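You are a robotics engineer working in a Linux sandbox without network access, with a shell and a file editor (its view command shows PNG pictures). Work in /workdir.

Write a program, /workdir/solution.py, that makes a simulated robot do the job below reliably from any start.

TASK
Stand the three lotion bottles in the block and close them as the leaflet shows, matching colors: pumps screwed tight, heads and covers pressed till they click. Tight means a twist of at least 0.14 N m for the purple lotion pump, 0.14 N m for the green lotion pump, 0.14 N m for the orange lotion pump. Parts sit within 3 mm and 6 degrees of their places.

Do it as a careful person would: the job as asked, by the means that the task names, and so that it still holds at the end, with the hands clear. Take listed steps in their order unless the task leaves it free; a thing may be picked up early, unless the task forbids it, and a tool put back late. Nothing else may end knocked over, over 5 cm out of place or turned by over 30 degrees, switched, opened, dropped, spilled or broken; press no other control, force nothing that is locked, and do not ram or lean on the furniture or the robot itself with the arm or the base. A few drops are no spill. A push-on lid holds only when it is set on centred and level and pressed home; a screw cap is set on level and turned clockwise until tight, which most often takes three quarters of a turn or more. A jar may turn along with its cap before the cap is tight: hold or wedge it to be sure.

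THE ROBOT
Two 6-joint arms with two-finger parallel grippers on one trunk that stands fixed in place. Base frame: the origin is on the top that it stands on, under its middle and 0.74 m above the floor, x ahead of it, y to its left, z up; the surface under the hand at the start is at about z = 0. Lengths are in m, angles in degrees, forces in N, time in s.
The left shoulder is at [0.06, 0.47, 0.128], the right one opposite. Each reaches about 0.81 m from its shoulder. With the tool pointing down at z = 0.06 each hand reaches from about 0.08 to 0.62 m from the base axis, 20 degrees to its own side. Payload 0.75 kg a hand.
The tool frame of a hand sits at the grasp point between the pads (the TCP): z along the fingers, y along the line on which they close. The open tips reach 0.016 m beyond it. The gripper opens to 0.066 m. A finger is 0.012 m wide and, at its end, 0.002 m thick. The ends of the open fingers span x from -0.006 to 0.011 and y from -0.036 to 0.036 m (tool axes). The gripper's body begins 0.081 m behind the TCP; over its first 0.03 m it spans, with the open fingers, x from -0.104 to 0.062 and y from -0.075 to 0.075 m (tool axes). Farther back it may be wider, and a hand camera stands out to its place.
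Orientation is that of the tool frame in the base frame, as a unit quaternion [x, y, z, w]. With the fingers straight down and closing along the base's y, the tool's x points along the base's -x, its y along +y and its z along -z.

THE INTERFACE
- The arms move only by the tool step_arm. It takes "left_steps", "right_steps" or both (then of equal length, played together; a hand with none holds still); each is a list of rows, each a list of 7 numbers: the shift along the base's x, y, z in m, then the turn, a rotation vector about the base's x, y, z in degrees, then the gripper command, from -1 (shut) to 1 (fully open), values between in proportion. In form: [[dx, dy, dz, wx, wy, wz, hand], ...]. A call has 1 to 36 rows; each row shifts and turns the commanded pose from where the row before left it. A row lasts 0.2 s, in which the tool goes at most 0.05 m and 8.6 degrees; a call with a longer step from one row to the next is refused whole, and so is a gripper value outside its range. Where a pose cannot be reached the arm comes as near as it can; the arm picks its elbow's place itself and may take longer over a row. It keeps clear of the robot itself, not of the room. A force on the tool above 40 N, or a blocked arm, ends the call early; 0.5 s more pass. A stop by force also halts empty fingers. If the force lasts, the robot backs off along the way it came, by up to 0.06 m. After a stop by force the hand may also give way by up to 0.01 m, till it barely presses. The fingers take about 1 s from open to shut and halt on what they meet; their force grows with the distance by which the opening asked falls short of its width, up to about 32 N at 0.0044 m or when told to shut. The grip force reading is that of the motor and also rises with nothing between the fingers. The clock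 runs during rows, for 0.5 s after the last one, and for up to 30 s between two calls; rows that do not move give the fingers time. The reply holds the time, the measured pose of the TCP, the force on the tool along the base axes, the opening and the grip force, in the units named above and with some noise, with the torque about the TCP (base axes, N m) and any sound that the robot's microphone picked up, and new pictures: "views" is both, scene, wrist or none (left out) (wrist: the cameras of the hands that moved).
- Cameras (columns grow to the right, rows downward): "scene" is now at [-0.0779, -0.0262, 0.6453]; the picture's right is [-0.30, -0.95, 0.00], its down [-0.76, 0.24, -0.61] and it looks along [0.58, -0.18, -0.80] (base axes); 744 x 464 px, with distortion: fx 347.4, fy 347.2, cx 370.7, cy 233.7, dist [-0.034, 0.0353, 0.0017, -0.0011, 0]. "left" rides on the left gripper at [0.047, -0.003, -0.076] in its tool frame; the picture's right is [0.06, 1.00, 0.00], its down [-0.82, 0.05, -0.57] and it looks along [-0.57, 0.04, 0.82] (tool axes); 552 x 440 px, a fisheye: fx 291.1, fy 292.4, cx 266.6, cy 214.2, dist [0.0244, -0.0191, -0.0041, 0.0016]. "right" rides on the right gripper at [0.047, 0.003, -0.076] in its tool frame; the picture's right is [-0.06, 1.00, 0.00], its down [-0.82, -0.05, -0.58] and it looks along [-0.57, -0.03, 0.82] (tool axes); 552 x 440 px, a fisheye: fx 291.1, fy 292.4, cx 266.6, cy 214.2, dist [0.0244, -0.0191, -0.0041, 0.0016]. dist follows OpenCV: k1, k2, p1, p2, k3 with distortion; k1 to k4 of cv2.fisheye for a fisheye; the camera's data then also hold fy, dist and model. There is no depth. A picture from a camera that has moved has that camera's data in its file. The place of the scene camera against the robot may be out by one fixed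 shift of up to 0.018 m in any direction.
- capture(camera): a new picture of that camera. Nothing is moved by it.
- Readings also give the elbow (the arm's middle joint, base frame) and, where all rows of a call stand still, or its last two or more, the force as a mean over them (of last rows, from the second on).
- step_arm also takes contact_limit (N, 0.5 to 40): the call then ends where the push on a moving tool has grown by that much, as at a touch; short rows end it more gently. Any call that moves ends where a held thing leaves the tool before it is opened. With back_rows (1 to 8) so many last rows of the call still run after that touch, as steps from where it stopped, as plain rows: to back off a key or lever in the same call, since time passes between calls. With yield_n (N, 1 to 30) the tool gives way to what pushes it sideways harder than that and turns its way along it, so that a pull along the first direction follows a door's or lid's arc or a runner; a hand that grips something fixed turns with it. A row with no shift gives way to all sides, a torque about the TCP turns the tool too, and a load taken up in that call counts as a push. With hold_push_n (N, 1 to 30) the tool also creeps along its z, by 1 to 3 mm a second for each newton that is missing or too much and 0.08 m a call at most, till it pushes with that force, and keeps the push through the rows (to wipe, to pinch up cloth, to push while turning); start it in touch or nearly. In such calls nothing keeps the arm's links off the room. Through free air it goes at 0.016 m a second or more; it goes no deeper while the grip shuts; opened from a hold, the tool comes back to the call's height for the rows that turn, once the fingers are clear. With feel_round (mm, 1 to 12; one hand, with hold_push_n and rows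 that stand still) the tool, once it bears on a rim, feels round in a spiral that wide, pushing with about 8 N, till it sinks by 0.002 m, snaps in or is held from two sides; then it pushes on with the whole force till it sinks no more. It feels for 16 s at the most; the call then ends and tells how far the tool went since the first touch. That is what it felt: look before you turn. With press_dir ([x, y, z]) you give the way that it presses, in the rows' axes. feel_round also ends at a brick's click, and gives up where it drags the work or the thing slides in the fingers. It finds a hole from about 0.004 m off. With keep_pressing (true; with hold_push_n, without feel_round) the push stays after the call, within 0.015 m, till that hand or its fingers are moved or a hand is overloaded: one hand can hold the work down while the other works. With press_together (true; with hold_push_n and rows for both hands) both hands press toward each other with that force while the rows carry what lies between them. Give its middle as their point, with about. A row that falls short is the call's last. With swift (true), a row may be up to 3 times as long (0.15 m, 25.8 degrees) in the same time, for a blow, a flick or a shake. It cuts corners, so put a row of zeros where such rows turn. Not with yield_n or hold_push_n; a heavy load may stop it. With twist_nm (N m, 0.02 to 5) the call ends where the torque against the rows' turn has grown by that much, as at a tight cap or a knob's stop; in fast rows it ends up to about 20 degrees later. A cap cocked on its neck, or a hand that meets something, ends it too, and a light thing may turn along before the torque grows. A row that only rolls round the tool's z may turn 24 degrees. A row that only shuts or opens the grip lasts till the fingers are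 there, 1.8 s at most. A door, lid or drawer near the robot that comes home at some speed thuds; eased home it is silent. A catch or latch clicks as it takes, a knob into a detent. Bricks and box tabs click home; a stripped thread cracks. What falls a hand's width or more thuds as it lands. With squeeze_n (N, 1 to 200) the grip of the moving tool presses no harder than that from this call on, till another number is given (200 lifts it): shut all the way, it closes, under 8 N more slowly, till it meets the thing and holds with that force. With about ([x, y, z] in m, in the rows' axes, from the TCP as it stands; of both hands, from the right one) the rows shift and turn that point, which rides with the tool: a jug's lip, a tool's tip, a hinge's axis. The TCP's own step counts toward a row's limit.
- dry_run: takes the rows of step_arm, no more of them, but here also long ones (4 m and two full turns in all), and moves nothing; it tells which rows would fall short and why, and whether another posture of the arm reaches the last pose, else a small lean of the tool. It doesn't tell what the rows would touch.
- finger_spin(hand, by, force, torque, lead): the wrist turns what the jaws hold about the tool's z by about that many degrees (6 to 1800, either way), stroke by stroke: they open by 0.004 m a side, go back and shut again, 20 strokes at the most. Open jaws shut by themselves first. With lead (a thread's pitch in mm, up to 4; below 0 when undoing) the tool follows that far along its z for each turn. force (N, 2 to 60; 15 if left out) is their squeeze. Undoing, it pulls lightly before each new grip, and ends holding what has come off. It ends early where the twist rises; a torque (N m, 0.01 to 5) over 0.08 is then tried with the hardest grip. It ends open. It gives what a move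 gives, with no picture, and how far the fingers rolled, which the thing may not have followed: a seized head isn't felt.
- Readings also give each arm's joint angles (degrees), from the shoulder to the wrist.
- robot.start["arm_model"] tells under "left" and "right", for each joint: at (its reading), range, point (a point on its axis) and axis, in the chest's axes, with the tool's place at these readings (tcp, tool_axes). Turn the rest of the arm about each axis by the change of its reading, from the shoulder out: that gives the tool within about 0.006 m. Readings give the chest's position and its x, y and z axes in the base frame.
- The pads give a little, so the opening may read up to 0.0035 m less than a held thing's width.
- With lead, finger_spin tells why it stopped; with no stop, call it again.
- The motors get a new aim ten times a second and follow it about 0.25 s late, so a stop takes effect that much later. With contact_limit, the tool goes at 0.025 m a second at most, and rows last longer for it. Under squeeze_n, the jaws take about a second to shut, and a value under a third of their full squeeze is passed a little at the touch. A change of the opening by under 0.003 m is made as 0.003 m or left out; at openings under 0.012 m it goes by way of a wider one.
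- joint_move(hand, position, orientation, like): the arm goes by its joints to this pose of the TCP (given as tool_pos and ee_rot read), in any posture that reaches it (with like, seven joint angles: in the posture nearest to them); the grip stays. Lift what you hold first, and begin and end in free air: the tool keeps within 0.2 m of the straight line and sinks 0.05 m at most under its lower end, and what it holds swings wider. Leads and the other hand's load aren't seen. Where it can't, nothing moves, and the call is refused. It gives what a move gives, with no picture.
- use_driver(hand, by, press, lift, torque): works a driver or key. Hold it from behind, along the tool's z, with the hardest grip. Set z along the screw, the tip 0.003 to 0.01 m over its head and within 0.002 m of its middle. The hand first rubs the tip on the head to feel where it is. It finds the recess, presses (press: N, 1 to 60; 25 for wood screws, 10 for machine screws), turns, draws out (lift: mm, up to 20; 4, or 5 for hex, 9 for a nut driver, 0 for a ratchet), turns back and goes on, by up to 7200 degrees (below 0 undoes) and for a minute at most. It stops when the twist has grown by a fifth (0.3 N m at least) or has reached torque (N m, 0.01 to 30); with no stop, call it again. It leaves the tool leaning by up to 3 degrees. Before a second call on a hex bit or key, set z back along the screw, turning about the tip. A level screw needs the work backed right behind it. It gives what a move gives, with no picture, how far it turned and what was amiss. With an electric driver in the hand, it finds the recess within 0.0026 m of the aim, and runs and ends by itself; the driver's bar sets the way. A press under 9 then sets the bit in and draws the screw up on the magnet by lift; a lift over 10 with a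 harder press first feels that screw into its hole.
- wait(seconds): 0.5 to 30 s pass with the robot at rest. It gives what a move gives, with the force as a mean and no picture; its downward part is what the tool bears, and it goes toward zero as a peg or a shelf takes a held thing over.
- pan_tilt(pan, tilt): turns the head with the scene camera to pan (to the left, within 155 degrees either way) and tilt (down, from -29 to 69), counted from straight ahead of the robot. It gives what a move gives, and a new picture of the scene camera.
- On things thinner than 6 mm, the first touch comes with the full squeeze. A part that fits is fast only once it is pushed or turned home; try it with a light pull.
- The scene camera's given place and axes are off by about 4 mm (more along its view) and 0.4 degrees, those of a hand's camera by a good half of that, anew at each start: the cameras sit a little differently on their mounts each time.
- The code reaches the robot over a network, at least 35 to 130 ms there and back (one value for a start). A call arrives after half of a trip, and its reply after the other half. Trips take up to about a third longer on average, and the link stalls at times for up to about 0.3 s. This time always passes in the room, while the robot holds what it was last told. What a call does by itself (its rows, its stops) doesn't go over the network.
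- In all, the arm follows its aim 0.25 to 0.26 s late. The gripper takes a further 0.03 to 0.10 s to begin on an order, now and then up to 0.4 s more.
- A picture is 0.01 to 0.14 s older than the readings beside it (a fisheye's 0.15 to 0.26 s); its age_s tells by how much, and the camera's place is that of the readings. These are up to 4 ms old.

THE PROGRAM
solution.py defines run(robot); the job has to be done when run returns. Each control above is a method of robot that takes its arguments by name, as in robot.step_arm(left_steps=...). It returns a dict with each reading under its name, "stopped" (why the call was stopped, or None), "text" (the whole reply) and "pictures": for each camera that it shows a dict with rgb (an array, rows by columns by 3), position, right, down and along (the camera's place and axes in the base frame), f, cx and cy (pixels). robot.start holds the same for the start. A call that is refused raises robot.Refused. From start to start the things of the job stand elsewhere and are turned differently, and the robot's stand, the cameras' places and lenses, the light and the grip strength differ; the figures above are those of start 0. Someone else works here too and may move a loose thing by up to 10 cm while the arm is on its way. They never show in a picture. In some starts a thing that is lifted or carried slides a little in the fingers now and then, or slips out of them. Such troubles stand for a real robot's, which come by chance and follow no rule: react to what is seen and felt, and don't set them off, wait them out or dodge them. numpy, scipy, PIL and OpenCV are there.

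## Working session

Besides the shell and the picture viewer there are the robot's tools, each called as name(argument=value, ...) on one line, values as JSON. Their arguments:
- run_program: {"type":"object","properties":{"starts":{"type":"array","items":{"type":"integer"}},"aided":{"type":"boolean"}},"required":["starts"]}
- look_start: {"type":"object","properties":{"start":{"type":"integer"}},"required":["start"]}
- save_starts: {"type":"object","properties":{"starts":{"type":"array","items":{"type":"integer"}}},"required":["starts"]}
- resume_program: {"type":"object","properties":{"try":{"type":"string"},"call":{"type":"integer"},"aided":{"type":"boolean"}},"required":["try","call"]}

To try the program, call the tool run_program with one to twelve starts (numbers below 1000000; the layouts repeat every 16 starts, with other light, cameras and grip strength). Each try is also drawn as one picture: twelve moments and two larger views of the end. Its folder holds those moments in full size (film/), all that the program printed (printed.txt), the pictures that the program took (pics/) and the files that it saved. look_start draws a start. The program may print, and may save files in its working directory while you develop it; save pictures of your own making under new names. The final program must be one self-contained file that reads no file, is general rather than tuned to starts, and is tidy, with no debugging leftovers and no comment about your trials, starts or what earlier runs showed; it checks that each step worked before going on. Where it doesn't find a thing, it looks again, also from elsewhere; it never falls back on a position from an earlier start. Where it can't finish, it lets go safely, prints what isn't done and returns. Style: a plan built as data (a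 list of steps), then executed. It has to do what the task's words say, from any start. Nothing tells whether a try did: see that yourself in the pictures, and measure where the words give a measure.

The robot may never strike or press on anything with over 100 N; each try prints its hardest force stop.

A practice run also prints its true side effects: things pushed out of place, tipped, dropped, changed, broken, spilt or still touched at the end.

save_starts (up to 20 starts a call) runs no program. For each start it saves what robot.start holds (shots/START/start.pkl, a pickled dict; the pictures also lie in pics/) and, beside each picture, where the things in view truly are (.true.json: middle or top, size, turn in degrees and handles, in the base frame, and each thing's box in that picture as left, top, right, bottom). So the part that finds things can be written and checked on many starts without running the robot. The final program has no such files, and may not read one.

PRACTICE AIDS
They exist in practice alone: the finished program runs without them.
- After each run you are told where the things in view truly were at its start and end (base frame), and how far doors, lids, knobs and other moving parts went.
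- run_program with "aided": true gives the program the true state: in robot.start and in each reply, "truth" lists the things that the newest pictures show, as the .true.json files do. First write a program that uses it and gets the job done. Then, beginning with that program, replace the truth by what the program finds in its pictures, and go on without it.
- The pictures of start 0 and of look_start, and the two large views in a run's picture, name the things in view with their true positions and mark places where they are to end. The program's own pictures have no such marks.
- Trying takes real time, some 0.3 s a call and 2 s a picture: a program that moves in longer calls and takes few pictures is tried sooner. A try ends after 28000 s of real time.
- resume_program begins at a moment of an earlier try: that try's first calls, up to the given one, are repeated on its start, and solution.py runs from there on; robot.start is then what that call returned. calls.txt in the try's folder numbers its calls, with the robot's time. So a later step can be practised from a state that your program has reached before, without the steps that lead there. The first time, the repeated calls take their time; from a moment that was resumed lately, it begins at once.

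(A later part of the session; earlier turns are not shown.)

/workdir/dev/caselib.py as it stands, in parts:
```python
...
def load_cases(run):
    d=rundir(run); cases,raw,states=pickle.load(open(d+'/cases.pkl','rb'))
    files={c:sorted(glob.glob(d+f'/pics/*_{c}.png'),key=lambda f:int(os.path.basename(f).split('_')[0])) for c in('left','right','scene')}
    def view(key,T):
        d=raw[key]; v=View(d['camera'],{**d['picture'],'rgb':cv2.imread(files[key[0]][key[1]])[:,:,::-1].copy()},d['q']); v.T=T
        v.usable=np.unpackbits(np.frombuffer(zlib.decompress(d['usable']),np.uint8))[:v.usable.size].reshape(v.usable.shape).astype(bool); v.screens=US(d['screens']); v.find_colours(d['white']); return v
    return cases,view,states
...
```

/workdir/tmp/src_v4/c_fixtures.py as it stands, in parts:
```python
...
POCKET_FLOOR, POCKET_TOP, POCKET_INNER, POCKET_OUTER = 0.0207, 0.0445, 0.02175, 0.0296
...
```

run_program(starts=[32,34,35,36,37,38,39,40,42,43,44,46], aided=true)

```text
start 32: the program ran to its end; ended at 2996 s after 1204 calls; force stops 0; side effects: none; picture: runs/025_start32/film.png
truly, at the start (base frame, m): capping block middle [0.346, -0.01, 0.027], turned -90.0 degrees; purple lotion bottle middle [0.354, 0.173, 0.053], turned 0.0 degrees; green lotion bottle middle [0.25, 0.14, 0.053], turned 152.0 degrees; orange lotion bottle middle [0.455, 0.184, 0.053], turned 101.0 degrees; purple lotion pump middle [0.166, -0.206, 0.025], turned -126.0 degrees; purple pump head middle [0.206, -0.121, 0.019], turned 6.0 degrees; purple pump cover middle [0.508, -0.35, 0.015], turned -123.0 degrees; green lotion pump middle [0.429, -0.111, 0.025], turned -112.0 degrees; green pump head middle [0.187, 0.158, 0.019], turned 15.0 degrees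; green pump cover middle [0.34, -0.339, 0.028], turned -132.0 degrees; orange lotion pump middle [0.336, -0.21, 0.066], turned -90.0 degrees; orange pump head middle [0.26, -0.088, 0.019], turned 154.0 degrees; orange pump cover middle [0.076, -0.173, 0.018], turned -45.0 degrees; pump rack middle [0.336, -0.21, 0.043], turned -90.0 degrees; white prep board middle [0.326, -0.01, 0.005], turned -90.0 degrees; guest towel middle [0.296, -0.503, 0.019], its own corners [[0.24, -0.394, 0.003], [0.224, -0.532, 0.019], [0.186, -0.612, 0.007], [0.314, -0.406, 0.05]], 33% lying open
truly, at the end (base frame, m): capping block middle [0.346, -0.01, 0.027], turned -90.0 degrees; purple lotion bottle middle [0.354, 0.074, 0.063], turned -90.0 degrees; green lotion bottle middle [0.354, -0.01, 0.063], turned -90.0 degrees; orange lotion bottle middle [0.354, -0.095, 0.063], turned -89.0 degrees; purple lotion pump middle [0.354, 0.074, 0.081], turned -100.0 degrees; purple pump cover middle [0.354, 0.074, 0.127], turned 165.0 degrees; green lotion pump middle [0.354, -0.01, 0.081], turned -12.0 degrees; green pump cover middle [0.354, -0.01, 0.127], turned -96.0 degrees; orange lotion pump middle [0.354, -0.095, 0.081], turned 100.0 degrees; orange pump cover middle [0.354, -0.095, 0.127], turned -76.0 degrees; guest towel middle [0.296, -0.503, 0.019], its own corners [[0.24, -0.394, 0.003], [0.224, -0.532, 0.019], [0.186, -0.612, 0.007], [0.314, -0.406, 0.05]], 33% lying open; pump rack middle [0.336, -0.21, 0.043], turned -90.0 degrees
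Looking again: the hand could not be brought into place.
Looking again: the purple pump is not screwed down.
Looking again: the purple pump is not screwed down.
Looking again: the hand could not be brought into place.
Looking again: the purple pump is not screwed down.
Looking again: the purple pump is not screwed down.
Looking again: the purple pump is not screwed down.
All three bottles are closed.
cpu 158 calls 1205

start 34: the program ran to its end; ended at 3061 s after 1211 calls; force stops 0; side effects: none; picture: runs/025_start34/film.png
truly, at the start (base frame, m): capping block middle [0.346, 0.09, 0.027], turned -90.0 degrees; purple lotion bottle middle [0.437, 0.162, 0.053], turned 11.0 degrees; green lotion bottle middle [0.237, 0.251, 0.053], turned 85.0 degrees; orange lotion bottle middle [0.455, 0.08, 0.053], turned -86.0 degrees; purple lotion pump middle [0.171, -0.166, 0.016], turned -177.0 degrees; purple pump head middle [0.175, -0.002, 0.019], turned -76.0 degrees; purple pump cover middle [0.39, -0.225, 0.027], turned 161.0 degrees; green lotion pump middle [0.412, -0.085, 0.028], turned 172.0 degrees; green pump head middle [0.145, 0.3, 0.009], turned -87.0 degrees; green pump cover middle [0.303, -0.234, 0.028], turned 138.0 degrees; orange lotion pump middle [0.336, -0.11, 0.066], turned -90.0 degrees; orange pump head middle [0.169, -0.045, 0.019], turned -135.0 degrees; orange pump cover middle [0.163, -0.301, 0.018], turned -83.0 degrees; white prep board middle [0.326, 0.09, 0.005], turned -90.0 degrees; pump rack middle [0.336, -0.11, 0.043], turned -90.0 degrees; guest towel middle [0.296, -0.403, 0.019], its own corners [[0.24, -0.294, 0.003], [0.224, -0.432, 0.019], [0.186, -0.512, 0.007], [0.314, -0.306, 0.05]],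 33% lying open
truly, at the end (base frame, m): capping block middle [0.347, 0.09, 0.027], turned -90.0 degrees; purple lotion bottle middle [0.355, 0.175, 0.063], turned -90.0 degrees; green lotion bottle middle [0.355, 0.09, 0.063], turned -90.0 degrees; orange lotion bottle middle [0.356, 0.005, 0.063], turned -90.0 degrees; purple lotion pump middle [0.355, 0.175, 0.081], turned 41.0 degrees; purple pump cover middle [0.355, 0.175, 0.127], turned 104.0 degrees; green lotion pump middle [0.355, 0.09, 0.081], turned 141.0 degrees; green pump cover middle [0.355, 0.09, 0.127], turned -157.0 degrees; orange lotion pump middle [0.356, 0.005, 0.081], turned 47.0 degrees; orange pump cover middle [0.356, 0.005, 0.127], turned 134.0 degrees; guest towel middle [0.296, -0.403, 0.019], its own corners [[0.24, -0.294, 0.003], [0.224, -0.432, 0.019], [0.186, -0.512, 0.007], [0.314, -0.306, 0.05]], 33% lying open; pump rack middle [0.337, -0.11, 0.043], turned -90.0 degrees; white prep board middle [0.326, 0.09, 0.005], turned -90.0 degrees
Looking again: the hand could not be brought into place.
Looking again: the green pump is not screwed down.
Looking again: the purple pump is not screwed down.
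Looking again: the orange pump is not screwed down.
Looking again: the purple pump is not screwed down.
Looking again: the hand could not be brought into place.
Looking again: the purple pump is not screwed down.
All three bottles are closed.
cpu 187 calls 1212

start 35: the program ran to its end; ended at 4251 s after 1677 calls; force stops 0; side effects: none; picture: runs/025_start35/film.png
truly, at the start (base frame, m): capping block middle [0.346, 0.14, 0.027], turned -90.0 degrees; purple lotion bottle middle [0.451, 0.33, 0.053], turned 24.0 degrees; green lotion bottle middle [0.1, 0.315, 0.021], turned 38.0 degrees; orange lotion bottle middle [0.451, 0.012, 0.053], turned -85.0 degrees; purple lotion pump middle [0.138, -0.053, 0.016], turned -89.0 degrees; purple pump head middle [0.273, 0.038, 0.019], turned -95.0 degrees; purple pump cover middle [0.378, -0.162, 0.027], turned -5.0 degrees; green lotion pump middle [0.436, 0.092, 0.025], turned 167.0 degrees; green pump head middle [0.137, 0.271, 0.009], turned -174.0 degrees; green pump cover middle [0.307, -0.184, 0.028], turned -32.0 degrees; orange lotion pump middle [0.432, 0.17, 0.025], turned -179.0 degrees; orange pump head middle [0.172, 0.016, 0.019], turned -12.0 degrees; orange pump cover middle [0.222, -0.182, 0.028], turned -136.0 degrees; white prep board middle [0.326, 0.14, 0.005], turned -90.0 degrees; pump rack middle [0.336, -0.06, 0.043], turned -90.0 degrees; guest towel middle [0.296, -0.353, 0.019], its own corners [[0.24, -0.244, 0.003], [0.224, -0.382, 0.019], [0.186, -0.462, 0.007], [0.314, -0.256, 0.05]], 33% lying open
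truly, at the end (base frame, m): capping block middle [0.346, 0.14, 0.027], turned -90.0 degrees; purple lotion bottle middle [0.354, 0.225, 0.063], turned -90.0 degrees; green lotion bottle middle [0.354, 0.14, 0.063], turned -88.0 degrees; orange lotion bottle middle [0.355, 0.055, 0.063], turned -90.0 degrees; purple lotion pump middle [0.354, 0.225, 0.081], turned -148.0 degrees; purple pump cover middle [0.354, 0.225, 0.127], turned 53.0 degrees; green lotion pump middle [0.354, 0.14, 0.081], turned 74.0 degrees; green pump head middle [0.137, 0.271, 0.009], turned -174.0 degrees; green pump cover middle [0.307, -0.184, 0.028], turned -32.0 degrees; orange lotion pump middle [0.355, 0.055, 0.081], turned 6.0 degrees; orange pump head middle [0.172, 0.016, 0.019], turned -12.0 degrees; orange pump cover middle [0.222, -0.182, 0.028], turned -136.0 degrees; guest towel middle [0.296, -0.353, 0.019], its own corners [[0.24, -0.244, 0.003], [0.224, -0.382, 0.019], [0.186, -0.462, 0.007], [0.314, -0.256, 0.05]], 33% lying open; white prep board middle [0.326, 0.14, 0.005], turned -90.0 degrees; pump rack middle [0.336, -0.06, 0.043], turned -90.0 degrees
Looking again: the green bottle is not where it should be.
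Looking again: the orange pump is not screwed down.
Looking again: the green pump is not screwed down.
Looking again: the purple pump is not screwed down.
Looking again: the purple pump is not screwed down.
Looking again: the green pump is not screwed down.
Looking again: the orange pump is not screwed down.
Looking again: the purple pump is not screwed down.
Looking again: the green pump is not screwed down.
Looking again: the orange pump is not screwed down.
Looking again: the green pump is not screwed down.
Looking again: the orange pump is not screwed down.
Looking again: the orange pump is not screwed down.
Looking again: the green pump is not screwed down.
Looking again: the green pump is not screwed down.
Looking again: the orange pump is not screwed down.
Not done: green pump, orange pump, green head, orange head, green cover, orange cover.
cpu 286 calls 1678

start 36: the program ran to its end; ended at 3764 s after 1428 calls; force stops 0; side effects: none; picture: runs/025_start36/film.png
truly, at the start (base frame, m): capping block middle [0.346, 0.09, 0.027], turned -90.0 degrees; purple lotion bottle middle [0.339, 0.285, 0.053], turned 151.0 degrees; green lotion bottle middle [0.221, 0.243, 0.053], turned -113.0 degrees; orange lotion bottle middle [0.451, 0.047, 0.053], turned -35.0 degrees; purple lotion pump middle [0.153, -0.118, 0.016], turned -34.0 degrees; purple pump head middle [0.224, 0.113, 0.019], turned 29.0 degrees; purple pump cover middle [0.392, -0.219, 0.027], turned -109.0 degrees; green lotion pump middle [0.45, -0.068, 0.025], turned -167.0 degrees; green pump head middle [0.189, 0.321, 0.019], turned -80.0 degrees; green pump cover middle [0.519, -0.186, 0.015], turned -92.0 degrees; orange lotion pump middle [0.438, 0.169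, 0.025], turned -112.0 degrees; orange pump head middle [0.273, -0.05, 0.019], turned 84.0 degrees; orange pump cover middle [0.215, -0.197, 0.028], turned -76.0 degrees; pump rack middle [0.336, -0.11, 0.043], turned -90.0 degrees; white prep board middle [0.326, 0.09, 0.005], turned -90.0 degrees; guest towel middle [0.296, -0.403, 0.019], its own corners [[0.24, -0.293, 0.003], [0.224, -0.432, 0.019], [0.186, -0.512, 0.007], [0.315, -0.306, 0.05]], 33% lying open
truly, at the end (base frame, m): capping block middle [0.346, 0.09, 0.027], turned -90.0 degrees; purple lotion bottle middle [0.339, 0.162, 0.07], turned -70.0 degrees; green lotion bottle middle [0.354, 0.09, 0.063], turned -88.0 degrees; orange lotion bottle middle [0.354, 0.006, 0.063], turned -90.0 degrees; purple lotion pump middle [0.153, -0.118, 0.016], turned -34.0 degrees; purple pump head middle [0.224, 0.113, 0.019], turned 29.0 degrees; purple pump cover middle [0.392, -0.219, 0.027], turned -109.0 degrees; green lotion pump middle [0.354, 0.09, 0.081], turned 15.0 degrees; green pump head middle [0.189, 0.321, 0.019], turned -80.0 degrees; green pump cover middle [0.519, -0.186, 0.015], turned -92.0 degrees; orange lotion pump middle [0.354, 0.006, 0.081], turned 4.0 degrees; orange pump head middle [0.273, -0.05, 0.019], turned 84.0 degrees; orange pump cover middle [0.215, -0.197, 0.028], turned -76.0 degrees; guest towel middle [0.296, -0.403, 0.019], its own corners [[0.24, -0.293, 0.003], [0.224, -0.432, 0.019], [0.186, -0.512, 0.007], [0.315, -0.306, 0.05]], 33% lying open; pump rack middle [0.336, -0.11, 0.043], turned -90.0 degrees; white prep board middle [0.326, 0.09, 0.005], turned -90.0 degrees
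Looking again: the left arm was stopped: stopped in row 31 (left hand): the held thing left the tool; the commanded pose is now the measured one.
Looking again: no hand can take the purple bottle.
Looking again: no hand can take the purple bottle.
Looking again: no hand can take the purple bottle.
Looking again: no hand can take the purple bottle.
Looking again: no hand can take the purple bottle.
Looking again: a pose is out of reach.
Looking again: the green pump is not screwed down.
Looking again: the green pump is not screwed down.
Looking again: the orange pump is not screwed down.
Looking again: the green pump is not screwed down.
Looking again: the orange pump is not screwed down.
Looking again: the green pump is not screwed down.
Looking again: the orange pump is not screwed down.
Looking again: the green pump is not screwed down.
Looking again: the orange pump is not screwed down.
Looking again: the green pump is not screwed down.
Looking again: the orange pump is not screwed down.
Not done: purple bottle, purple pump, green pump, orange pump, purple head, green head, orange head, purple cover, green cover, orange cover.
cpu 302 calls 1429

start 37: the program ran to its end; ended at 3371 s after 1311 calls; force stops 0; side effects: none; picture: runs/025_start37/film.png
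truly, at the start (base frame, m): capping block middle [0.346, 0.09, 0.027], turned -90.0 degrees; purple lotion bottle middle [0.441, 0.15, 0.053], turned -173.0 degrees; green lotion bottle middle [0.251, 0.305, 0.053], turned -90.0 degrees; orange lotion bottle middle [0.45, 0.302, 0.053], turned 127.0 degrees; purple lotion pump middle [0.225, -0.274, 0.015], turned -97.0 degrees; purple pump head middle [0.22, 0.141, 0.019], turned -21.0 degrees; purple pump cover middle [0.451, -0.271, 0.015], turned -176.0 degrees; green lotion pump middle [0.443, 0.207, 0.025], turned -146.0 degrees; green pump head middle [0.186, 0.276, 0.019], turned -33.0 degrees; green pump cover middle [0.371, -0.181, 0.027], turned -59.0 degrees; orange lotion pump middle [0.43, 0.029, 0.025], turned -136.0 degrees; orange pump head middle [0.253, 0.026, 0.019], turned 141.0 degrees; orange pump cover middle [0.179, -0.142, 0.028], turned 145.0 degrees; white prep board middle [0.326, 0.09, 0.005], turned -90.0 degrees; pump rack middle [0.336, -0.11, 0.043], turned -90.0 degrees; capping leaflet middle [0.599, 0.112, 0.133], turned -91.0 degrees
truly, at the end (base frame, m): capping block middle [0.346, 0.09, 0.027], turned -90.0 degrees; purple lotion bottle middle [0.354, 0.175, 0.063], turned -89.0 degrees; green lotion bottle middle [0.354, 0.09, 0.063], turned -90.0 degrees; orange lotion bottle middle [0.355, 0.005, 0.063], turned -90.0 degrees; purple lotion pump middle [0.354, 0.175, 0.081], turned 134.0 degrees; purple pump head middle [0.22, 0.141, 0.019], turned -21.0 degrees; purple pump cover middle [0.451, -0.271, 0.015], turned -176.0 degrees; green lotion pump middle [0.354, 0.09, 0.081], turned 23.0 degrees; green pump cover middle [0.354, 0.09, 0.127], turned -75.0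 degrees; orange lotion pump middle [0.355, 0.005, 0.081], turned 136.0 degrees; orange pump cover middle [0.355, 0.005, 0.127], turned 133.0 degrees; guest towel middle [0.295, -0.401, 0.019], its own corners [[0.236, -0.29, 0.003], [0.224, -0.432, 0.018], [0.186, -0.512, 0.007], [0.31, -0.304, 0.043]], 34% lying open; pump rack middle [0.336, -0.11, 0.043], turned -90.0 degrees; white prep board middle [0.326, 0.09, 0.005], turned -90.0 degrees
Looking again: the purple pump is not screwed down.
Looking again: the green pump is not screwed down.
Looking again: the left arm was stopped: stopped in row 13 (left hand): the held thing left the tool; the commanded pose is now the measured one.
Looking again: the purple pump is not screwed down.
Looking again: the hand could not be brought into place.
Looking again: the purple pump is not screwed down.
Looking again: the orange pump is not screwed down.
Looking again: the purple pump is not screwed down.
Looking again: the purple pump is not screwed down.
Looking again: the purple pump is not screwed down.
Not done: purple pump, purple head, purple cover.
cpu 226 calls 1312

start 38: the program ran to its end; ended at 4399 s after 1733 calls; force stops 0; side effects: none; picture: runs/025_start38/film.png
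truly, at the start (base frame, m): capping block middle [0.346, 0.09, 0.027], turned -90.0 degrees; purple lotion bottle middle [0.36, 0.271, 0.053], turned 85.0 degrees; green lotion bottle middle [0.217, 0.205, 0.053], turned -123.0 degrees; orange lotion bottle middle [0.437, 0.077, 0.053], turned -88.0 degrees; purple lotion pump middle [0.153, -0.075, 0.024], turned -138.0 degrees; purple pump head middle [0.242, 0.012, 0.019], turned -176.0 degrees; purple pump cover middle [0.483, -0.175, 0.027], turned -35.0 degrees; green lotion pump middle [0.435, -0.071, 0.025], turned 113.0 degrees; green pump head middle [0.155, 0.298, 0.009], turned -99.0 degrees; green pump cover middle [0.288, -0.178, 0.028], turned -90.0 degrees; orange lotion pump middle [0.434, 0.141, 0.025], turned -95.0 degrees; orange pump head middle [0.194, -0.019, 0.019], turned -63.0 degrees; orange pump cover middle [0.189, -0.213, 0.028], turned -117.0 degrees; white prep board middle [0.326, 0.09, 0.005], turned -90.0 degrees; pump rack middle [0.336, -0.11, 0.043], turned -90.0 degrees; guest towel middle [0.296, -0.403, 0.019], its own corners [[0.24, -0.294, 0.003], [0.224, -0.432, 0.019], [0.186, -0.512, 0.007], [0.314, -0.306, 0.05]], 33% lying open
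truly, at the end (base frame, m): capping block middle [0.346, 0.09, 0.027], turned -90.0 degrees; purple lotion bottle middle [0.354, 0.175, 0.063], turned -88.0 degrees; green lotion bottle middle [0.354, 0.09, 0.063], turned -88.0 degrees; orange lotion bottle middle [0.355, 0.005, 0.063], turned -90.0 degrees; purple lotion pump middle [0.354, 0.175, 0.081], turned -147.0 degrees; purple pump head middle [0.242, 0.012, 0.019], turned -176.0 degrees; purple pump cover middle [0.483, -0.175, 0.027], turned -35.0 degrees; green lotion pump middle [0.354, 0.09, 0.081], turned 21.0 degrees; green pump head middle [0.155, 0.298, 0.009], turned -99.0 degrees; green pump cover middle [0.288, -0.178, 0.028], turned -90.0 degrees; orange lotion pump middle [0.355, 0.005, 0.081], turned -38.0 degrees; orange pump cover middle [0.355, 0.005, 0.127], turned -146.0 degrees; guest towel middle [0.296, -0.403, 0.019], its own corners [[0.24, -0.294, 0.003], [0.224, -0.432, 0.019], [0.186, -0.512, 0.007], [0.314, -0.306, 0.05]], 33% lying open; pump rack middle [0.336, -0.11, 0.043], turned -90.0 degrees; white prep board middle [0.326, 0.09, 0.005], turned -90.0 degrees
Looking again: the left arm was stopped: stopped in row 9 (left hand): the held thing left the tool; the commanded pose is now the measured one.
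Looking again: the purple pump is not screwed down.
Looking again: the hand could not be brought into place.
Looking again: the green pump is not screwed down.
Looking again: the purple pump is not screwed down.
Looking again: the green pump is not screwed down.
Looking again: the orange pump is not screwed down.
Looking again: the purple pump is not screwed down.
Looking again: the green pump is not screwed down.
Looking again: the orange pump is not screwed down.
Looking again: the green pump is not screwed down.
Looking again: the purple pump is not screwed down.
Looking again: the green pump is not screwed down.
Looking again: the purple pump is not screwed down.
Looking again: the purple pump is not screwed down.
Looking again: the green pump is not screwed down.
Not done: purple pump, green pump, purple head, green head, purple cover, green cover.
cpu 325 calls 1734

start 39: the program ran to its end; ended at 3796 s after 1181 calls; force stops 0; side effects: none; picture: runs/025_start39/film.png
truly, at the start (base frame, m): capping block middle [0.346, 0.09, 0.027], turned -90.0 degrees; purple lotion bottle middle [0.315, 0.309, 0.053], turned -180.0 degrees; green lotion bottle middle [0.172, 0.253, 0.053], turned -156.0 degrees; orange lotion bottle middle [0.437, 0.27, 0.053], turned 25.0 degrees; purple lotion pump middle [0.222, -0.192, 0.025], turned -79.0 degrees; purple pump head middle [0.224, -0.025, 0.019], turned -111.0 degrees; purple pump cover middle [0.517, -0.157, 0.015], turned -83.0 degrees; green lotion pump middle [0.426, 0.005, 0.025], turned 173.0 degrees; green pump head middle [0.247, 0.228, 0.019], turned -141.0 degrees; green pump cover middle [0.383, -0.203, 0.027], turned 37.0 degrees; orange lotion pump middle [0.461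, -0.129, 0.025], turned 171.0 degrees; orange pump head middle [0.223, 0.025, 0.019], turned 42.0 degrees; orange pump cover middle [0.277, -0.258, 0.018], turned -61.0 degrees; pump rack middle [0.336, -0.11, 0.043], turned -90.0 degrees; white prep board middle [0.326, 0.09, 0.005], turned -90.0 degrees; capping leaflet middle [0.593, 0.09, 0.133], turned -90.0 degrees
truly, at the end (base frame, m): capping block middle [0.346, 0.09, 0.027], turned -90.0 degrees; purple lotion bottle middle [0.363, 0.166, 0.087], turned -97.0 degrees; green lotion bottle middle [0.355, 0.09, 0.063], turned -90.0 degrees; orange lotion bottle middle [0.355, 0.005, 0.063], turned -90.0 degrees; purple lotion pump middle [0.363, 0.166, 0.105], turned 48.0 degrees; purple pump head middle [0.224, -0.025, 0.019], turned -111.0 degrees; purple pump cover middle [0.517, -0.157, 0.015], turned -83.0 degrees; green lotion pump middle [0.355, 0.09, 0.081], turned 17.0 degrees; green pump cover middle [0.355, 0.09, 0.127], turned 33.0 degrees; orange lotion pump middle [0.355, 0.005, 0.081], turned 124.0 degrees; orange pump cover middle [0.355, 0.005, 0.127], turned -76.0 degrees; guest towel middle [0.296, -0.403, 0.019], its own corners [[0.24, -0.293, 0.003], [0.224, -0.432, 0.019], [0.186, -0.512, 0.007], [0.316, -0.306, 0.049]], 33% lying open; pump rack middle [0.336, -0.11, 0.043], turned -90.0 degrees; white prep board middle [0.326, 0.09, 0.005], turned -90.0 degrees
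Looking again: the purple pump was not found.
Looking again: the orange pump was not found.
Looking again: the purple pump is not where it should be.
Looking again: the purple bottle was not found.
Looking again: the purple bottle was not found.
Looking again: the purple bottle was not found.
Looking again: the purple bottle was not found.
Looking again: the purple bottle was not found.
Looking again: the purple bottle was not found.
Looking again: the block is not where it was.
Looking again: the orange pump is not screwed down.
Not done: purple bottle, purple pump, purple head, purple cover.
cpu 919 calls 1182

start 40: the program ran to its end; ended at 4070 s after 1492 calls; force stops 0; side effects: none; picture: runs/025_start40/film.png
truly, at the start (base frame, m): capping block middle [0.346, 0.09, 0.027], turned -90.0 degrees; purple lotion bottle middle [0.455, 0.192, 0.053], turned -22.0 degrees; green lotion bottle middle [0.107, 0.226, 0.021], turned 40.0 degrees; orange lotion bottle middle [0.414, 0.291, 0.053], turned 38.0 degrees; purple lotion pump middle [0.214, -0.25, 0.016], turned 31.0 degrees; purple pump head middle [0.264, 0.001, 0.019], turned 37.0 degrees; purple pump cover middle [0.328, -0.27, 0.015], turned 1.0 degrees; green lotion pump middle [0.314, -0.075, 0.025], turned 133.0 degrees; green pump head middle [0.141, 0.205, 0.009], turned -75.0 degrees; green pump cover middle [0.519, -0.206, 0.015], turned -97.0 degrees; orange lotion pump middle [0.421, 0.017, 0.025], turned -179.0 degrees; orange pump head middle [0.249, -0.044, 0.019], turned 34.0 degrees; orange pump cover middle [0.186, -0.071, 0.028], turned 52.0 degrees; pump rack middle [0.336, -0.11, 0.043], turned -90.0 degrees; white prep board middle [0.326,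 0.09, 0.005], turned -90.0 degrees; guest towel middle [0.296, -0.403, 0.019], its own corners [[0.24, -0.293, 0.003], [0.224, -0.432, 0.019], [0.186, -0.512, 0.007], [0.315, -0.306, 0.05]], 33% lying open
truly, at the end (base frame, m): capping block middle [0.346, 0.09, 0.027], turned -90.0 degrees; purple lotion bottle middle [0.354, 0.175, 0.063], turned -89.0 degrees; green lotion bottle middle [0.354, 0.091, 0.063], turned -90.0 degrees; orange lotion bottle middle [0.355, 0.005, 0.063], turned -89.0 degrees; purple lotion pump middle [0.354, 0.175, 0.081], turned 84.0 degrees; purple pump head middle [0.264, 0.001, 0.019], turned 37.0 degrees; purple pump cover middle [0.328, -0.27, 0.015], turned 1.0 degrees; green lotion pump middle [0.317, -0.079, 0.026], turned -46.0 degrees; green pump head middle [0.141, 0.205, 0.009], turned -75.0 degrees; green pump cover middle [0.519, -0.206, 0.015], turned -97.0 degrees; orange lotion pump middle [0.355, 0.005, 0.081], turned -21.0 degrees; orange pump cover middle [0.355, 0.005, 0.127], turned 72.0 degrees; guest towel middle [0.296, -0.403, 0.019], its own corners [[0.24, -0.293, 0.003], [0.224, -0.432, 0.019], [0.186, -0.512, 0.007], [0.315, -0.306, 0.05]], 33% lying open; pump rack middle [0.336, -0.11, 0.043], turned -90.0 degrees; white prep board middle [0.326, 0.09, 0.005], turned -90.0 degrees
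Looking again: the fingers did not close on the purple pump as they should.
Looking again: a pose is out of reach.
Looking again: no hand can take the green pump.
Looking again: the orange pump is not screwed down.
Looking again: the purple pump is not screwed down.
Looking again: no hand can take the green pump.
Looking again: the purple pump is not screwed down.
Looking again: the hand could not be brought into place.
Looking again: no hand can take the green pump.
Looking again: the purple pump is not screwed down.
Looking again: the orange pump is not screwed down.
Looking again: the hand could not be brought into place.
Looking again: the purple pump is not screwed down.
Looking again: no hand can take the green pump.
Looking again: the purple pump is not screwed down.
Looking again: no hand can take the green pump.
Not done: purple pump, green pump, purple head, green head, purple cover, green cover.
cpu 355 calls 1493

start 42: the program ran to its end; ended at 3434 s after 1355 calls; force stops 0; side effects: none; picture: runs/025_start42/film.png
truly, at the start (base frame, m): capping block middle [0.34, -0.002, 0.027], turned -89.0 degrees; purple lotion bottle middle [0.341, 0.189, 0.053], turned -75.0 degrees; green lotion bottle middle [0.226, 0.176, 0.053], turned 89.0 degrees; orange lotion bottle middle [0.406, 0.18, 0.053], turned 82.0 degrees; purple lotion pump middle [0.071, -0.153, 0.016], turned -45.0 degrees; purple pump head middle [0.175, -0.081, 0.019], turned -169.0 degrees; purple pump cover middle [0.401, -0.304, 0.027], turned -163.0 degrees; green lotion pump middle [0.425, -0.075, 0.025], turned 133.0 degrees; green pump head middle [0.231, 0.107, 0.019], turned 120.0 degrees; green pump cover middle [0.469, -0.286, 0.027],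 turned 155.0 degrees; orange lotion pump middle [0.333, -0.202, 0.066], turned -89.0 degrees; orange pump head middle [0.263, 0.244, 0.019], turned 125.0 degrees; orange pump cover middle [0.186, -0.26, 0.028], turned -80.0 degrees; white prep board middle [0.319, -0.002, 0.005], turned -89.0 degrees; pump rack middle [0.333, -0.202, 0.043], turned -89.0 degrees; capping leaflet middle [0.6, -0.02, 0.133], turned -90.0 degrees
truly, at the end (base frame, m): capping block middle [0.34, -0.002, 0.027], turned -89.0 degrees; purple lotion bottle middle [0.347, 0.084, 0.063], turned -88.0 degrees; green lotion bottle middle [0.349, -0.001, 0.063], turned -89.0 degrees; orange lotion bottle middle [0.35, -0.086, 0.063], turned -89.0 degrees; purple lotion pump middle [0.347, 0.084, 0.081], turned 31.0 degrees; purple pump head middle [0.175, -0.081, 0.019], turned -169.0 degrees; purple pump cover middle [0.401, -0.304, 0.027], turned -163.0 degrees; green lotion pump middle [0.349, -0.001, 0.081], turned 146.0 degrees; green pump cover middle [0.349, -0.001, 0.127], turned -173.0 degrees; orange lotion pump middle [0.35, -0.086, 0.081], turned 86.0 degrees; orange pump cover middle [0.35, -0.086, 0.127], turned -87.0 degrees; guest towel middle [0.296, -0.503, 0.019], its own corners [[0.24, -0.393, 0.003], [0.224, -0.532, 0.019], [0.186, -0.612, 0.007], [0.315, -0.406, 0.05]], 33% lying open; pump rack middle [0.333, -0.202, 0.043], turned -89.0 degrees
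Looking again: the purple pump is not screwed down.
Looking again: the orange pump is not screwed down.
Looking again: a pose is out of reach.
Looking again: the purple pump is not screwed down.
Looking again: the orange pump is not screwed down.
Looking again: the green pump is not screwed down.
Looking again: the purple pump is not screwed down.
Looking again: the orange pump is not screwed down.
Looking again: the purple pump is not screwed down.
Looking again: the purple pump is not screwed down.
Looking again: the purple pump is not screwed down.
Not done: purple pump, purple head, purple cover.
cpu 207 calls 1356

start 43: the program ran to its end; ended at 2975 s after 1217 calls; force stops 0; side effects: none; picture: runs/025_start43/film.png
truly, at the start (base frame, m): capping block middle [0.369, 0.077, 0.027], turned -88.0 degrees; purple lotion bottle middle [0.319, 0.266, 0.053], turned 31.0 degrees; green lotion bottle middle [0.174, 0.311, 0.053], turned -132.0 degrees; orange lotion bottle middle [0.446, 0.296, 0.053], turned 147.0 degrees; purple lotion pump middle [0.183, -0.067, 0.025], turned -173.0 degrees; purple pump head middle [0.136, 0.004, 0.009], turned 135.0 degrees; purple pump cover middle [0.463, -0.27, 0.015], turned -2.0 degrees; green lotion pump middle [0.458, -0.092, 0.025], turned 173.0 degrees; green pump head middle [0.233, 0.251, 0.019], turned -50.0 degrees; green pump cover middle [0.298, -0.232, 0.028], turned 19.0 degrees; orange lotion pump middle [0.336, -0.11, 0.066], turned -90.0 degrees; orange pump head middle [0.276, 0.084, 0.019], turned 4.0 degrees; orange pump cover middle [0.127, -0.173, 0.016], turned -91.0 degrees; pump rack middle [0.336, -0.11, 0.043], turned -90.0 degrees; white prep board middle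 [0.326, 0.09, 0.005], turned -90.0 degrees; guest towel middle [0.296, -0.403, 0.019], its own corners [[0.24, -0.294, 0.003], [0.224, -0.432, 0.019], [0.186, -0.512, 0.007], [0.314, -0.306, 0.05]], 33% lying open
truly, at the end (base frame, m): capping block middle [0.369, 0.077, 0.027], turned -87.0 degrees; purple lotion bottle middle [0.373, 0.162, 0.063], turned -85.0 degrees; green lotion bottle middle [0.378, 0.077, 0.063], turned -87.0 degrees; orange lotion bottle middle [0.382, -0.007, 0.063], turned -87.0 degrees; purple lotion pump middle [0.373, 0.162, 0.081], turned -141.0 degrees; purple pump head middle [0.136, 0.004, 0.009], turned 135.0 degrees; purple pump cover middle [0.463, -0.27, 0.015], turned -2.0 degrees; green lotion pump middle [0.378, 0.077, 0.081], turned 33.0 degrees; green pump cover middle [0.378, 0.077, 0.127], turned 3.0 degrees; orange lotion pump middle [0.382, -0.007, 0.081], turned 86.0 degrees; orange pump cover middle [0.382, -0.007, 0.127], turned -115.0 degrees; guest towel middle [0.296, -0.403, 0.019], its own corners [[0.24, -0.294, 0.003], [0.224, -0.432, 0.019], [0.186, -0.512, 0.007], [0.314, -0.306, 0.05]], 33% lying open; pump rack middle [0.336, -0.11, 0.043], turned -90.0 degrees; white prep board middle [0.326, 0.09, 0.005], turned -90.0 degrees
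Looking again: the purple pump is not screwed down.
Looking again: the hand could not be brought into place.
Looking again: the green pump is not screwed down.
Looking again: the purple pump is not screwed down.
Looking again: the hand could not be brought into place.
Looking again: the purple pump is not screwed down.
Looking again: the purple pump is not screwed down.
Looking again: the purple pump is not screwed down.
Looking again: the purple pump is not screwed down.
Not done: purple pump, purple head, purple cover.
cpu 169 calls 1218

start 44: the program ran to its end; ended at 2733 s after 1088 calls; force stops 0; side effects: none; picture: runs/025_start44/film.png
truly, at the start (base frame, m): capping block middle [0.346, -0.01, 0.027], turned -90.0 degrees; purple lotion bottle middle [0.454, 0.03, 0.053], turned -7.0 degrees; green lotion bottle middle [0.174, 0.163, 0.053], turned -149.0 degrees; orange lotion bottle middle [0.374, 0.21, 0.053], turned 175.0 degrees; purple lotion pump middle [0.158, -0.335, 0.029], turned -160.0 degrees; purple pump head middle [0.262, -0.111, 0.019], turned 14.0 degrees; purple pump cover middle [0.4, -0.33, 0.027], turned -99.0 degrees; green lotion pump middle [0.444, -0.124, 0.025], turned 111.0 degrees; green pump head middle [0.154, 0.234, 0.009], turned 94.0 degrees; green pump cover middle [0.467, -0.318, 0.027], turned -164.0 degrees; orange lotion pump middle [0.354, -0.155, 0.025], turned 87.0 degrees; orange pump head middle [0.272, 0.058, 0.019], turned -12.0 degrees; orange pump cover middle [0.181, -0.262, 0.028], turned 105.0 degrees; white prep board middle [0.326, -0.01, 0.005], turned -90.0 degrees; pump rack middle [0.336, -0.21, 0.043], turned -90.0 degrees; capping leaflet middle [0.595, -0.015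, 0.133], turned -90.0 degrees
truly, at the end (base frame, m): capping block middle [0.347, -0.01, 0.027], turned -90.0 degrees; purple lotion bottle middle [0.355, 0.074, 0.063], turned -90.0 degrees; green lotion bottle middle [0.355, -0.011, 0.063], turned -89.0 degrees; orange lotion bottle middle [0.355, -0.095, 0.063], turned -89.0 degrees; purple lotion pump middle [0.355, 0.074, 0.081], turned -170.0 degrees; purple pump cover middle [0.355, 0.074, 0.127], turned -86.0 degrees; green lotion pump middle [0.355, -0.011, 0.081], turned -123.0 degrees; green pump cover middle [0.355, -0.011, 0.127], turned -121.0 degrees; orange lotion pump middle [0.355, -0.095, 0.081], turned -112.0 degrees; orange pump cover middle [0.355, -0.095, 0.127], turned 92.0 degrees; guest towel middle [0.296, -0.503, 0.019], its own corners [[0.24, -0.393, 0.003], [0.224, -0.532, 0.019], [0.186, -0.612, 0.007], [0.315, -0.406, 0.05]], 33% lying open; pump rack middle [0.337, -0.21, 0.043], turned -90.0 degrees
Looking again: the purple pump is not screwed down.
Looking again: the orange pump is not screwed down.
Looking again: the orange pump is not screwed down.
Looking again: the orange pump is not screwed down.
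Looking again: the orange pump is not screwed down.
All three bottles are closed.
cpu 153 calls 1089

start 46: the program ran to its end; ended at 2972 s after 1181 calls; force stops 0; side effects: none; picture: runs/025_start46/film.png
truly, at the start (base frame, m): capping block middle [0.346, 0.09, 0.027], turned -90.0 degrees; purple lotion bottle middle [0.317, 0.269, 0.053], turned 176.0 degrees; green lotion bottle middle [0.2, 0.322, 0.053], turned -30.0 degrees; orange lotion bottle middle [0.446, 0.278, 0.053], turned -118.0 degrees; purple lotion pump middle [0.171, -0.184, 0.016], turned -153.0 degrees; purple pump head middle [0.261, 0.054, 0.019], turned -120.0 degrees; purple pump cover middle [0.425, -0.219, 0.027], turned 56.0 degrees; green lotion pump middle [0.464, -0.122, 0.025], turned 140.0 degrees; green pump head middle [0.15, 0.203, 0.009], turned 80.0 degrees; green pump cover middle [0.342, -0.216, 0.028], turned -54.0 degrees; orange lotion pump middle [0.447, -0.048, 0.025], turned 120.0 degrees; orange pump head middle [0.153, 0.001, 0.009], turned -49.0 degrees; orange pump cover middle [0.168, -0.271, 0.018], turned -139.0 degrees; white prep board middle [0.326, 0.09, 0.005], turned -90.0 degrees; pump rack middle [0.336, -0.11, 0.043], turned -90.0 degrees; capping leaflet middle [0.593, 0.09, 0.133], turned -90.0 degrees
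truly, at the end (base frame, m): capping block middle [0.346, 0.09, 0.027], turned -90.0 degrees; purple lotion bottle middle [0.354, 0.174, 0.063], turned -90.0 degrees; green lotion bottle middle [0.354, 0.09, 0.063], turned -88.0 degrees; orange lotion bottle middle [0.355, 0.005, 0.063], turned -90.0 degrees; purple lotion pump middle [0.354, 0.174, 0.081], turned 62.0 degrees; purple pump cover middle [0.354, 0.174, 0.127], turned -2.0 degrees; green lotion pump middle [0.354, 0.09, 0.081], turned 177.0 degrees; green pump head middle [0.15, 0.203, 0.009], turned 80.0 degrees; green pump cover middle [0.342, -0.216, 0.028], turned -54.0 degrees; orange lotion pump middle [0.355, 0.005, 0.081], turned -129.0 degrees; orange pump cover middle [0.355, 0.005, 0.127], turned 125.0 degrees; guest towel middle [0.296, -0.403, 0.019], its own corners [[0.24, -0.294, 0.003], [0.224, -0.432, 0.019], [0.186, -0.512, 0.007], [0.314, -0.306, 0.05]], 33% lying open; pump rack middle [0.336, -0.11, 0.043], turned -90.0 degrees; white prep board middle [0.326, 0.09, 0.005], turned -90.0 degrees
Looking again: the purple pump is not screwed down.
Looking again: the orange pump is not screwed down.
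Looking again: the green pump is not screwed down.
Looking again: the green pump is not screwed down.
Looking again: the green pump is not screwed down.
Looking again: the green pump is not screwed down.
Looking again: the green pump is not screwed down.
Looking again: the green pump is not screwed down.
Not done: green pump, green head, green cover.
cpu 201 calls 1182
```

```bash
cd /workdir && cat dev/dbg.sh && grep -n "===== screw\|trouble" runs/025_start46/dbg.txt | head -8; awk '/===== screw/{c++} c==1' runs/025_start46/dbg.txt | head -50 | cut -c1-230
```

```text
#!/bin/bash
# dbg.sh RUN FROM TO : log lines between two calls, without survey noise
awk -v a=$2 -v b=$3 '$1>=a && $1<=b' /workdir/runs/$1*/dbg.txt | cut -c1-${4:-190}
164:157 t476 ===== screw purple pump
214:202    trouble in execute : the purple pump is not screwed down
238:230    trouble in travel : the right arm has no free way
318:299 t832 ===== screw orange pump
367:348    trouble in execute : the orange pump is not screwed down
368:348    trouble in move : a pose is out of reach
391:374    trouble in travel : the right arm has no free way
470:443 t1203 ===== screw green pump
157 t476 ===== screw purple pump
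157 strokeplan left lean 0 count 33
158    travel right [300.0 -420.0 250.0] [1.4 -0.4 -3.9][0.1 0.9 0.2]
159    travel left [362.9 173.6 153.5] [0.8 1.4 0.1][-0.1 -0.3 0.3]
160    look 1 bl 110/111 bo 51/51 stray [-0.1 0.1 -0.0][0.0 0.0 -0.0]
160 refit purple pump q0.61 [0.4 0.1 0.2][0.0 0.0 -0.1]
161    move [0.8 -0.3 -0.3][-0.2 -0.1 0.2] [1.0, -1.7, 1.2]
161    settle 0 [0.8 -0.3 -0.3][-0.2 -0.1 0.2]
162    move [-0.8 -0.1 1.8][-0.2 -0.2 -0.0] [1.5, -0.1, 2.8]
163    settle 1 [-0.8 -0.1 -0.1][0.1 0.1 -0.4]
165 t502 stroke purple pump 240 [0.9 0.7 -1.3][0.7 0.3 0.3] F [-0.5, 2.3, -0.3] T [-0.06, -0.17, 0.03] heard None | None
167    move [-0.6 0.7 -2.9][0.2 0.3 0.0] [-0.3, 0.1, -3.6]
168    look 1 bl 126/133 bo 40/40 ra 7/12 stray [0.0 -0.1 0.1][-0.0 -0.0 0.0]
168 refit purple pump q0.48 [-0.0 0.4 0.9][-0.1 0.1 -0.0]
168 strokeplan left lean 0 count 33
170    travel left [363.1 173.9 153.5] [2.3 -2.6 2.8][-0.5 -0.5 -0.4]
171    look 1 bl 114/115 bo 52/52 stray [-0.0 0.1 -0.1][0.0 0.0 -0.0]
171 refit purple pump q0.60 [-0.5 -0.4 0.1][0.0 0.0 -0.0]
172    move [-0.2 0.8 -0.0][-0.3 -0.3 0.4] [0.0, -0.5, 2.0]
172    settle 0 [-0.2 0.8 -0.0][-0.3 -0.3 0.4]
173    move [0.3 -1.6 2.1][-0.1 -0.2 0.2] [0.0, -0.8, 1.8]
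175    settle 2 [0.5 -0.2 -0.2][-0.0 -0.2 0.2]
177 t535 stroke purple pump 240 [2.7 0.6 -0.9][1.0 0.2 0.2] F [4.6, -2.4, 1.3] T [-0.07, -0.16, 0.06] heard None | None
179    move [-2.8 2.7 -4.5][0.8 0.7 0.0] [0.8, 0.3, -2.3]
180    look 1 bl 120/128 bo 41/41 ra 6/11 stray [0.0 -0.0 0.0][-0.0 -0.0 0.0]
180 refit purple pump q0.52 [0.6 0.3 -0.2][-0.1 0.0 -0.0]
180 strokeplan left lean 0 count 33
182    travel left [363.2 173.9 153.5] [2.1 -3.1 1.3][-0.7 -0.6 -0.7]
183    look 1 bl 113/115 bo 52/52 stray [0.0 0.0 -0.1][0.0 -0.0 -0.0]
183 refit purple pump q0.61 [-0.2 -0.3 0.1][0.0 0.0 -0.0]
184    move [-0.0 0.0 -1.0][0.1 -0.0 0.1] [0.6, -1.2, 0.8]
184    settle 0 [-0.0 0.0 -1.0][0.1 -0.0 0.1]
185    move [0.5 -0.5 0.7][0.1 -0.0 0.3] [0.4, -0.8, 1.7]
186    settle 1 [0.4 -0.4 0.2][0.0 -0.1 0.3]
188 t563 stroke purple pump 52 [0.0 0.0 -0.6][-0.2 0.2 -0.5] F [1.3, -0.2, 0.8] T [0.11, 0.09, 0.01] heard None | stopped in row 8 (left hand): the torque grew by the amount asked; the commanded pose is now the measured one
190    move [-0.7 1.0 -1.0][0.1 -0.0 -0.1] [-0.1, 1.2, -2.1]
191    look 1 bl 140/154 bo 32/32 stray [0.1 0.1 0.0][0.0 -0.0 0.0]
191 refit purple pump q0.60 [0.2 -0.8 0.8][0.0 -0.0 -0.0]
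191 strokeplan left lean 0 count 33
192    travel left [363.3 172.7 153.5] [-0.5 -0.3 -2.0][0.2 0.4 -0.4]
193    look 1 bl 111/112 bo 52/52 stray [-0.0 -0.0 0.0][0.0 -0.0 -0.0]
193 refit purple pump q0.65 [0.4 -0.7 0.1][0.0 0.0 -0.1]
194    move [0.2 -0.1 3.4][-0.1 -0.5 0.1] [0.6, -0.5, 1.7]
195    settle 1 [0.4 -1.1 1.4][-0.3 -0.4 0.4]
196    move [0.3 -0.1 2.0][-0.2 -0.3 0.5] [0.1, -0.7, 2.4]
197    settle 1 [0.3 -0.0 -1.1][0.1 0.1 -0.0]
199 t581 stroke purple pump 7 [-0.9 0.1 -0.2][-0.2 0.3 1.5] F [-1.0, -0.5, 2.3] T [0.03, 0.12, -0.18] heard None | stopped in row 3 (left hand): the torque grew by the amount asked; the commanded pose is now the measured one
201    move [0.5 -0.0 1.8][0.1 0.0 0.2] [-0.3, -0.3, -2.9]
202    look 1 bl 108/111 bo 54/54 stray [0.0 0.1 0.1][0.0 0.0 0.0]
202 refit purple pump q0.69 [-0.8 0.4 1.2][0.0 -0.1 -0.0]
```

```bash
cd /workdir/dev && cat t37.py t45.py fixed.py; cat truth.py
```

```text
"""t37.py RUN:CALL ... : crops of the fits made at these calls (start pose, result)"""
from caselib import *
ims=[]
for a in sys.argv[1:]:
    run,call=a.split(':')[:2]; cases,view,_=load_cases(run)
    sel=[c for c in cases if c['call']==int(call) and all(w in (c['what'],c['kind'],c['colour']) for w in a.split(':')[2:])]
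    for c in sel[:2]:
        part=Part(c['colour'],c['kind']); v=view(*c['views'][0]); S=US(c['solids'])
        for T in (None,c['result'][0]) if c is sel[0] else (c['result'][0],):
            im,px=crop(v,c['T'][:3,3],.04,260)
            if T is not None:
                for e in outline(part,T,v,S): cv2.circle(im,tuple((px(e[:3])*4).round().astype(int)),4,(0,0,255) if e[9] else (255,255,0) if e[10] else (0,255,255),-1,cv2.LINE_AA,2)
                text(im,'%s %s q%.2f'%(call,c['kind'],c['result'][1]))
            ims.append(im)
sheet([ims[i:i+6] for i in range(0,len(ims),6)])
from caselib import *
ims=[]
for a in sys.argv[1:]:
    run,call=a.split(':')[:2]; cases,view,_=load_cases(run)
    c=[c for c in cases if c['call']==int(call)][0]
    part=Part(c['colour'],c['kind']); v=view(*c['views'][0]); S=US(c['solids']); T=c['result'][0]
    img=(255*(v.image[:,:,::-1]/255)**.6).astype(np.uint8)
    im,px=crop(v,carry(T,.005*Z*(c['kind']=='pump')),.026 if c['kind']!='bottle' else .05,380,img)
    for e in outline(part,T,v,S): cv2.circle(im,tuple((px(e[:3])*4).round().astype(int)),5,(0,0,255) if e[9] else (255,255,0) if e[10] else (0,255,255),-1,cv2.LINE_AA,2)
    ims.append(text(im,'%s %s q%.2f'%(call,c['kind'],c['result'][1])))
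sheet([ims[i:i+4] for i in range(0,len(ims),4)])
"""fixed.py RUN:CALL,CALL ... : the same crop between the fingers"""
from caselib import *
ims=[]
for a in sys.argv[1:]:
    run,calls=a.split(':'); d=rundir(run); log=pickle.load(open(d+'/log.pkl','rb'))
    files={c:sorted(glob.glob(d+f'/pics/*_{c}.png'),key=lambda f:int(os.path.basename(f).split('_')[0])) for c in('left','right','scene')}; by={}
    for i,(n,kw,r) in enumerate(log):
        for c in r.get('pictures',{}):
            if files[c]: by[i]=files[c].pop(0)
    for c in calls.split(','):
        im=cv2.resize(cv2.imread(by[int(c)])[105:255,192:342],(255,255),interpolation=cv2.INTER_CUBIC)
        for y in range(0,255,34): im[y,::3]=(0,255,255)
        ims.append(text(im,c))
sheet([ims[i:i+6] for i in range(0,len(ims),6)])
import sys,pickle,numpy as np
run,a,b=sys.argv[1],int(sys.argv[2]),int(sys.argv[3]); log=pickle.load(open(f'/workdir/runs/{run}/log.pkl','rb')); last={}
for i,(n,kw,r) in enumerate(log[:b+1]):
    for t in r.get('truth') or []:
        c=np.r_[np.array(t['centre'])*1e3,t.get('yaw',0)]; o=last.get(t['name'])
        if o is not None and i>=a and (np.abs(c-o[1])[:3].max()>1.6) and all(w in t['name'] for w in sys.argv[4:]): print(o[0],'->',i,t['name'],o[1].round(),c.round())
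        last[t['name']]=(i,c)
```

```bash
cd /workdir/dev && python3 t45.py 025_start46:160 025_start46:168 025_start46:171 025_start46:180 025_start46:183 025_start46:191 025_start46:193 025_start46:202 && cat > t55.py <<'EOF'
"""pump z estimates (over seat, mm) in each refit/confirm"""
from caselib import *
for run in sys.argv[1:]:
    cases,view,_=load_cases(run); out=[]
    for c in cases:
        if c['kind']=='pump' and c['what'] in('refit','confirm') and c['T'][2,3]>.09 and c['T'][2,3]<.11 and c['T'][2,2]>.9:
            out.append('%d%s:%.1f'%(c['call'],c['colour'][0],(c['result'][0][2,3]-POCKET_FLOOR-.07955)*1e3))
    print(run,' '.join(out[:40]))
EOF
python3 t55.py 025_start46 025_start39 025_start44 024_start19
```

```text
025_start46 157p:5.2 160p:5.4 168p:4.1 171p:4.2 180p:1.8 183p:1.9 191p:2.3 193p:2.4 202p:3.5 299o:5.6 301o:5.8 309o:4.0 312o:4.1 321o:2.5 324o:2.5 336o:2.6 338o:2.7 348o:3.1 443g:4.1 445g:4.3 453g:3.7 456g:3.9 465g:1.6 468g:1.8 475g:1.7 477g:1.9 485g:2.8 535p:0.6 544p:1.1 546p:1.2 553p:1.9 555p:2.0 564p:2.3 566g:0.5 575g:1.4 577g:1.5 586g:2.5 588g:2.6 597g:2.7 646o:0.4
025_start39 284g:5.1 286g:5.3 294g:4.5 297g:4.6 305g:1.4 308g:1.6 317g:2.1 319g:2.2 327g:1.9 448p:5.8 450p:5.9 458p:4.8 461p:4.9 473p:3.0 476p:2.7 902o:6.0 905o:6.1 918o:4.0 921o:4.1 928o:2.6 931o:2.6 941o:2.8 943o:2.9 955o:3.1 1003o:0.5 1011o:0.1 1013o:0.2 1021o:0.6 1023o:0.6 1031o:1.1 1041o:0.0 1064g:0.0
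025_start44 173g:5.5 177g:5.6 190g:5.4 192g:5.4 200g:3.6 203g:3.4 216g:1.6 218g:1.6 230g:2.3 275p:4.6 277p:4.8 286p:3.6 289p:3.8 299p:1.6 302p:1.7 313p:2.1 315p:2.2 323p:2.7 420o:4.8 424o:5.0 434o:5.2 437o:5.1 446o:1.1 449o:1.3 460o:1.9 462o:2.0 472o:2.8 521p:0.4 529p:1.8 531p:2.0 539p:2.0 541p:2.2 548p:2.5 552o:0.5 564o:1.8 566o:1.9 578o:1.9 580o:2.0 590o:2.5 641o:0.5
024_start19 145o:4.9 148o:4.9 170o:1.0 257o:0.4 297p:5.6 300p:5.6 323p:1.1 345g:5.8 348g:5.7 372g:1.1 384p:0.0 402g:0.1 463o:0.5 472o:-0.0
```

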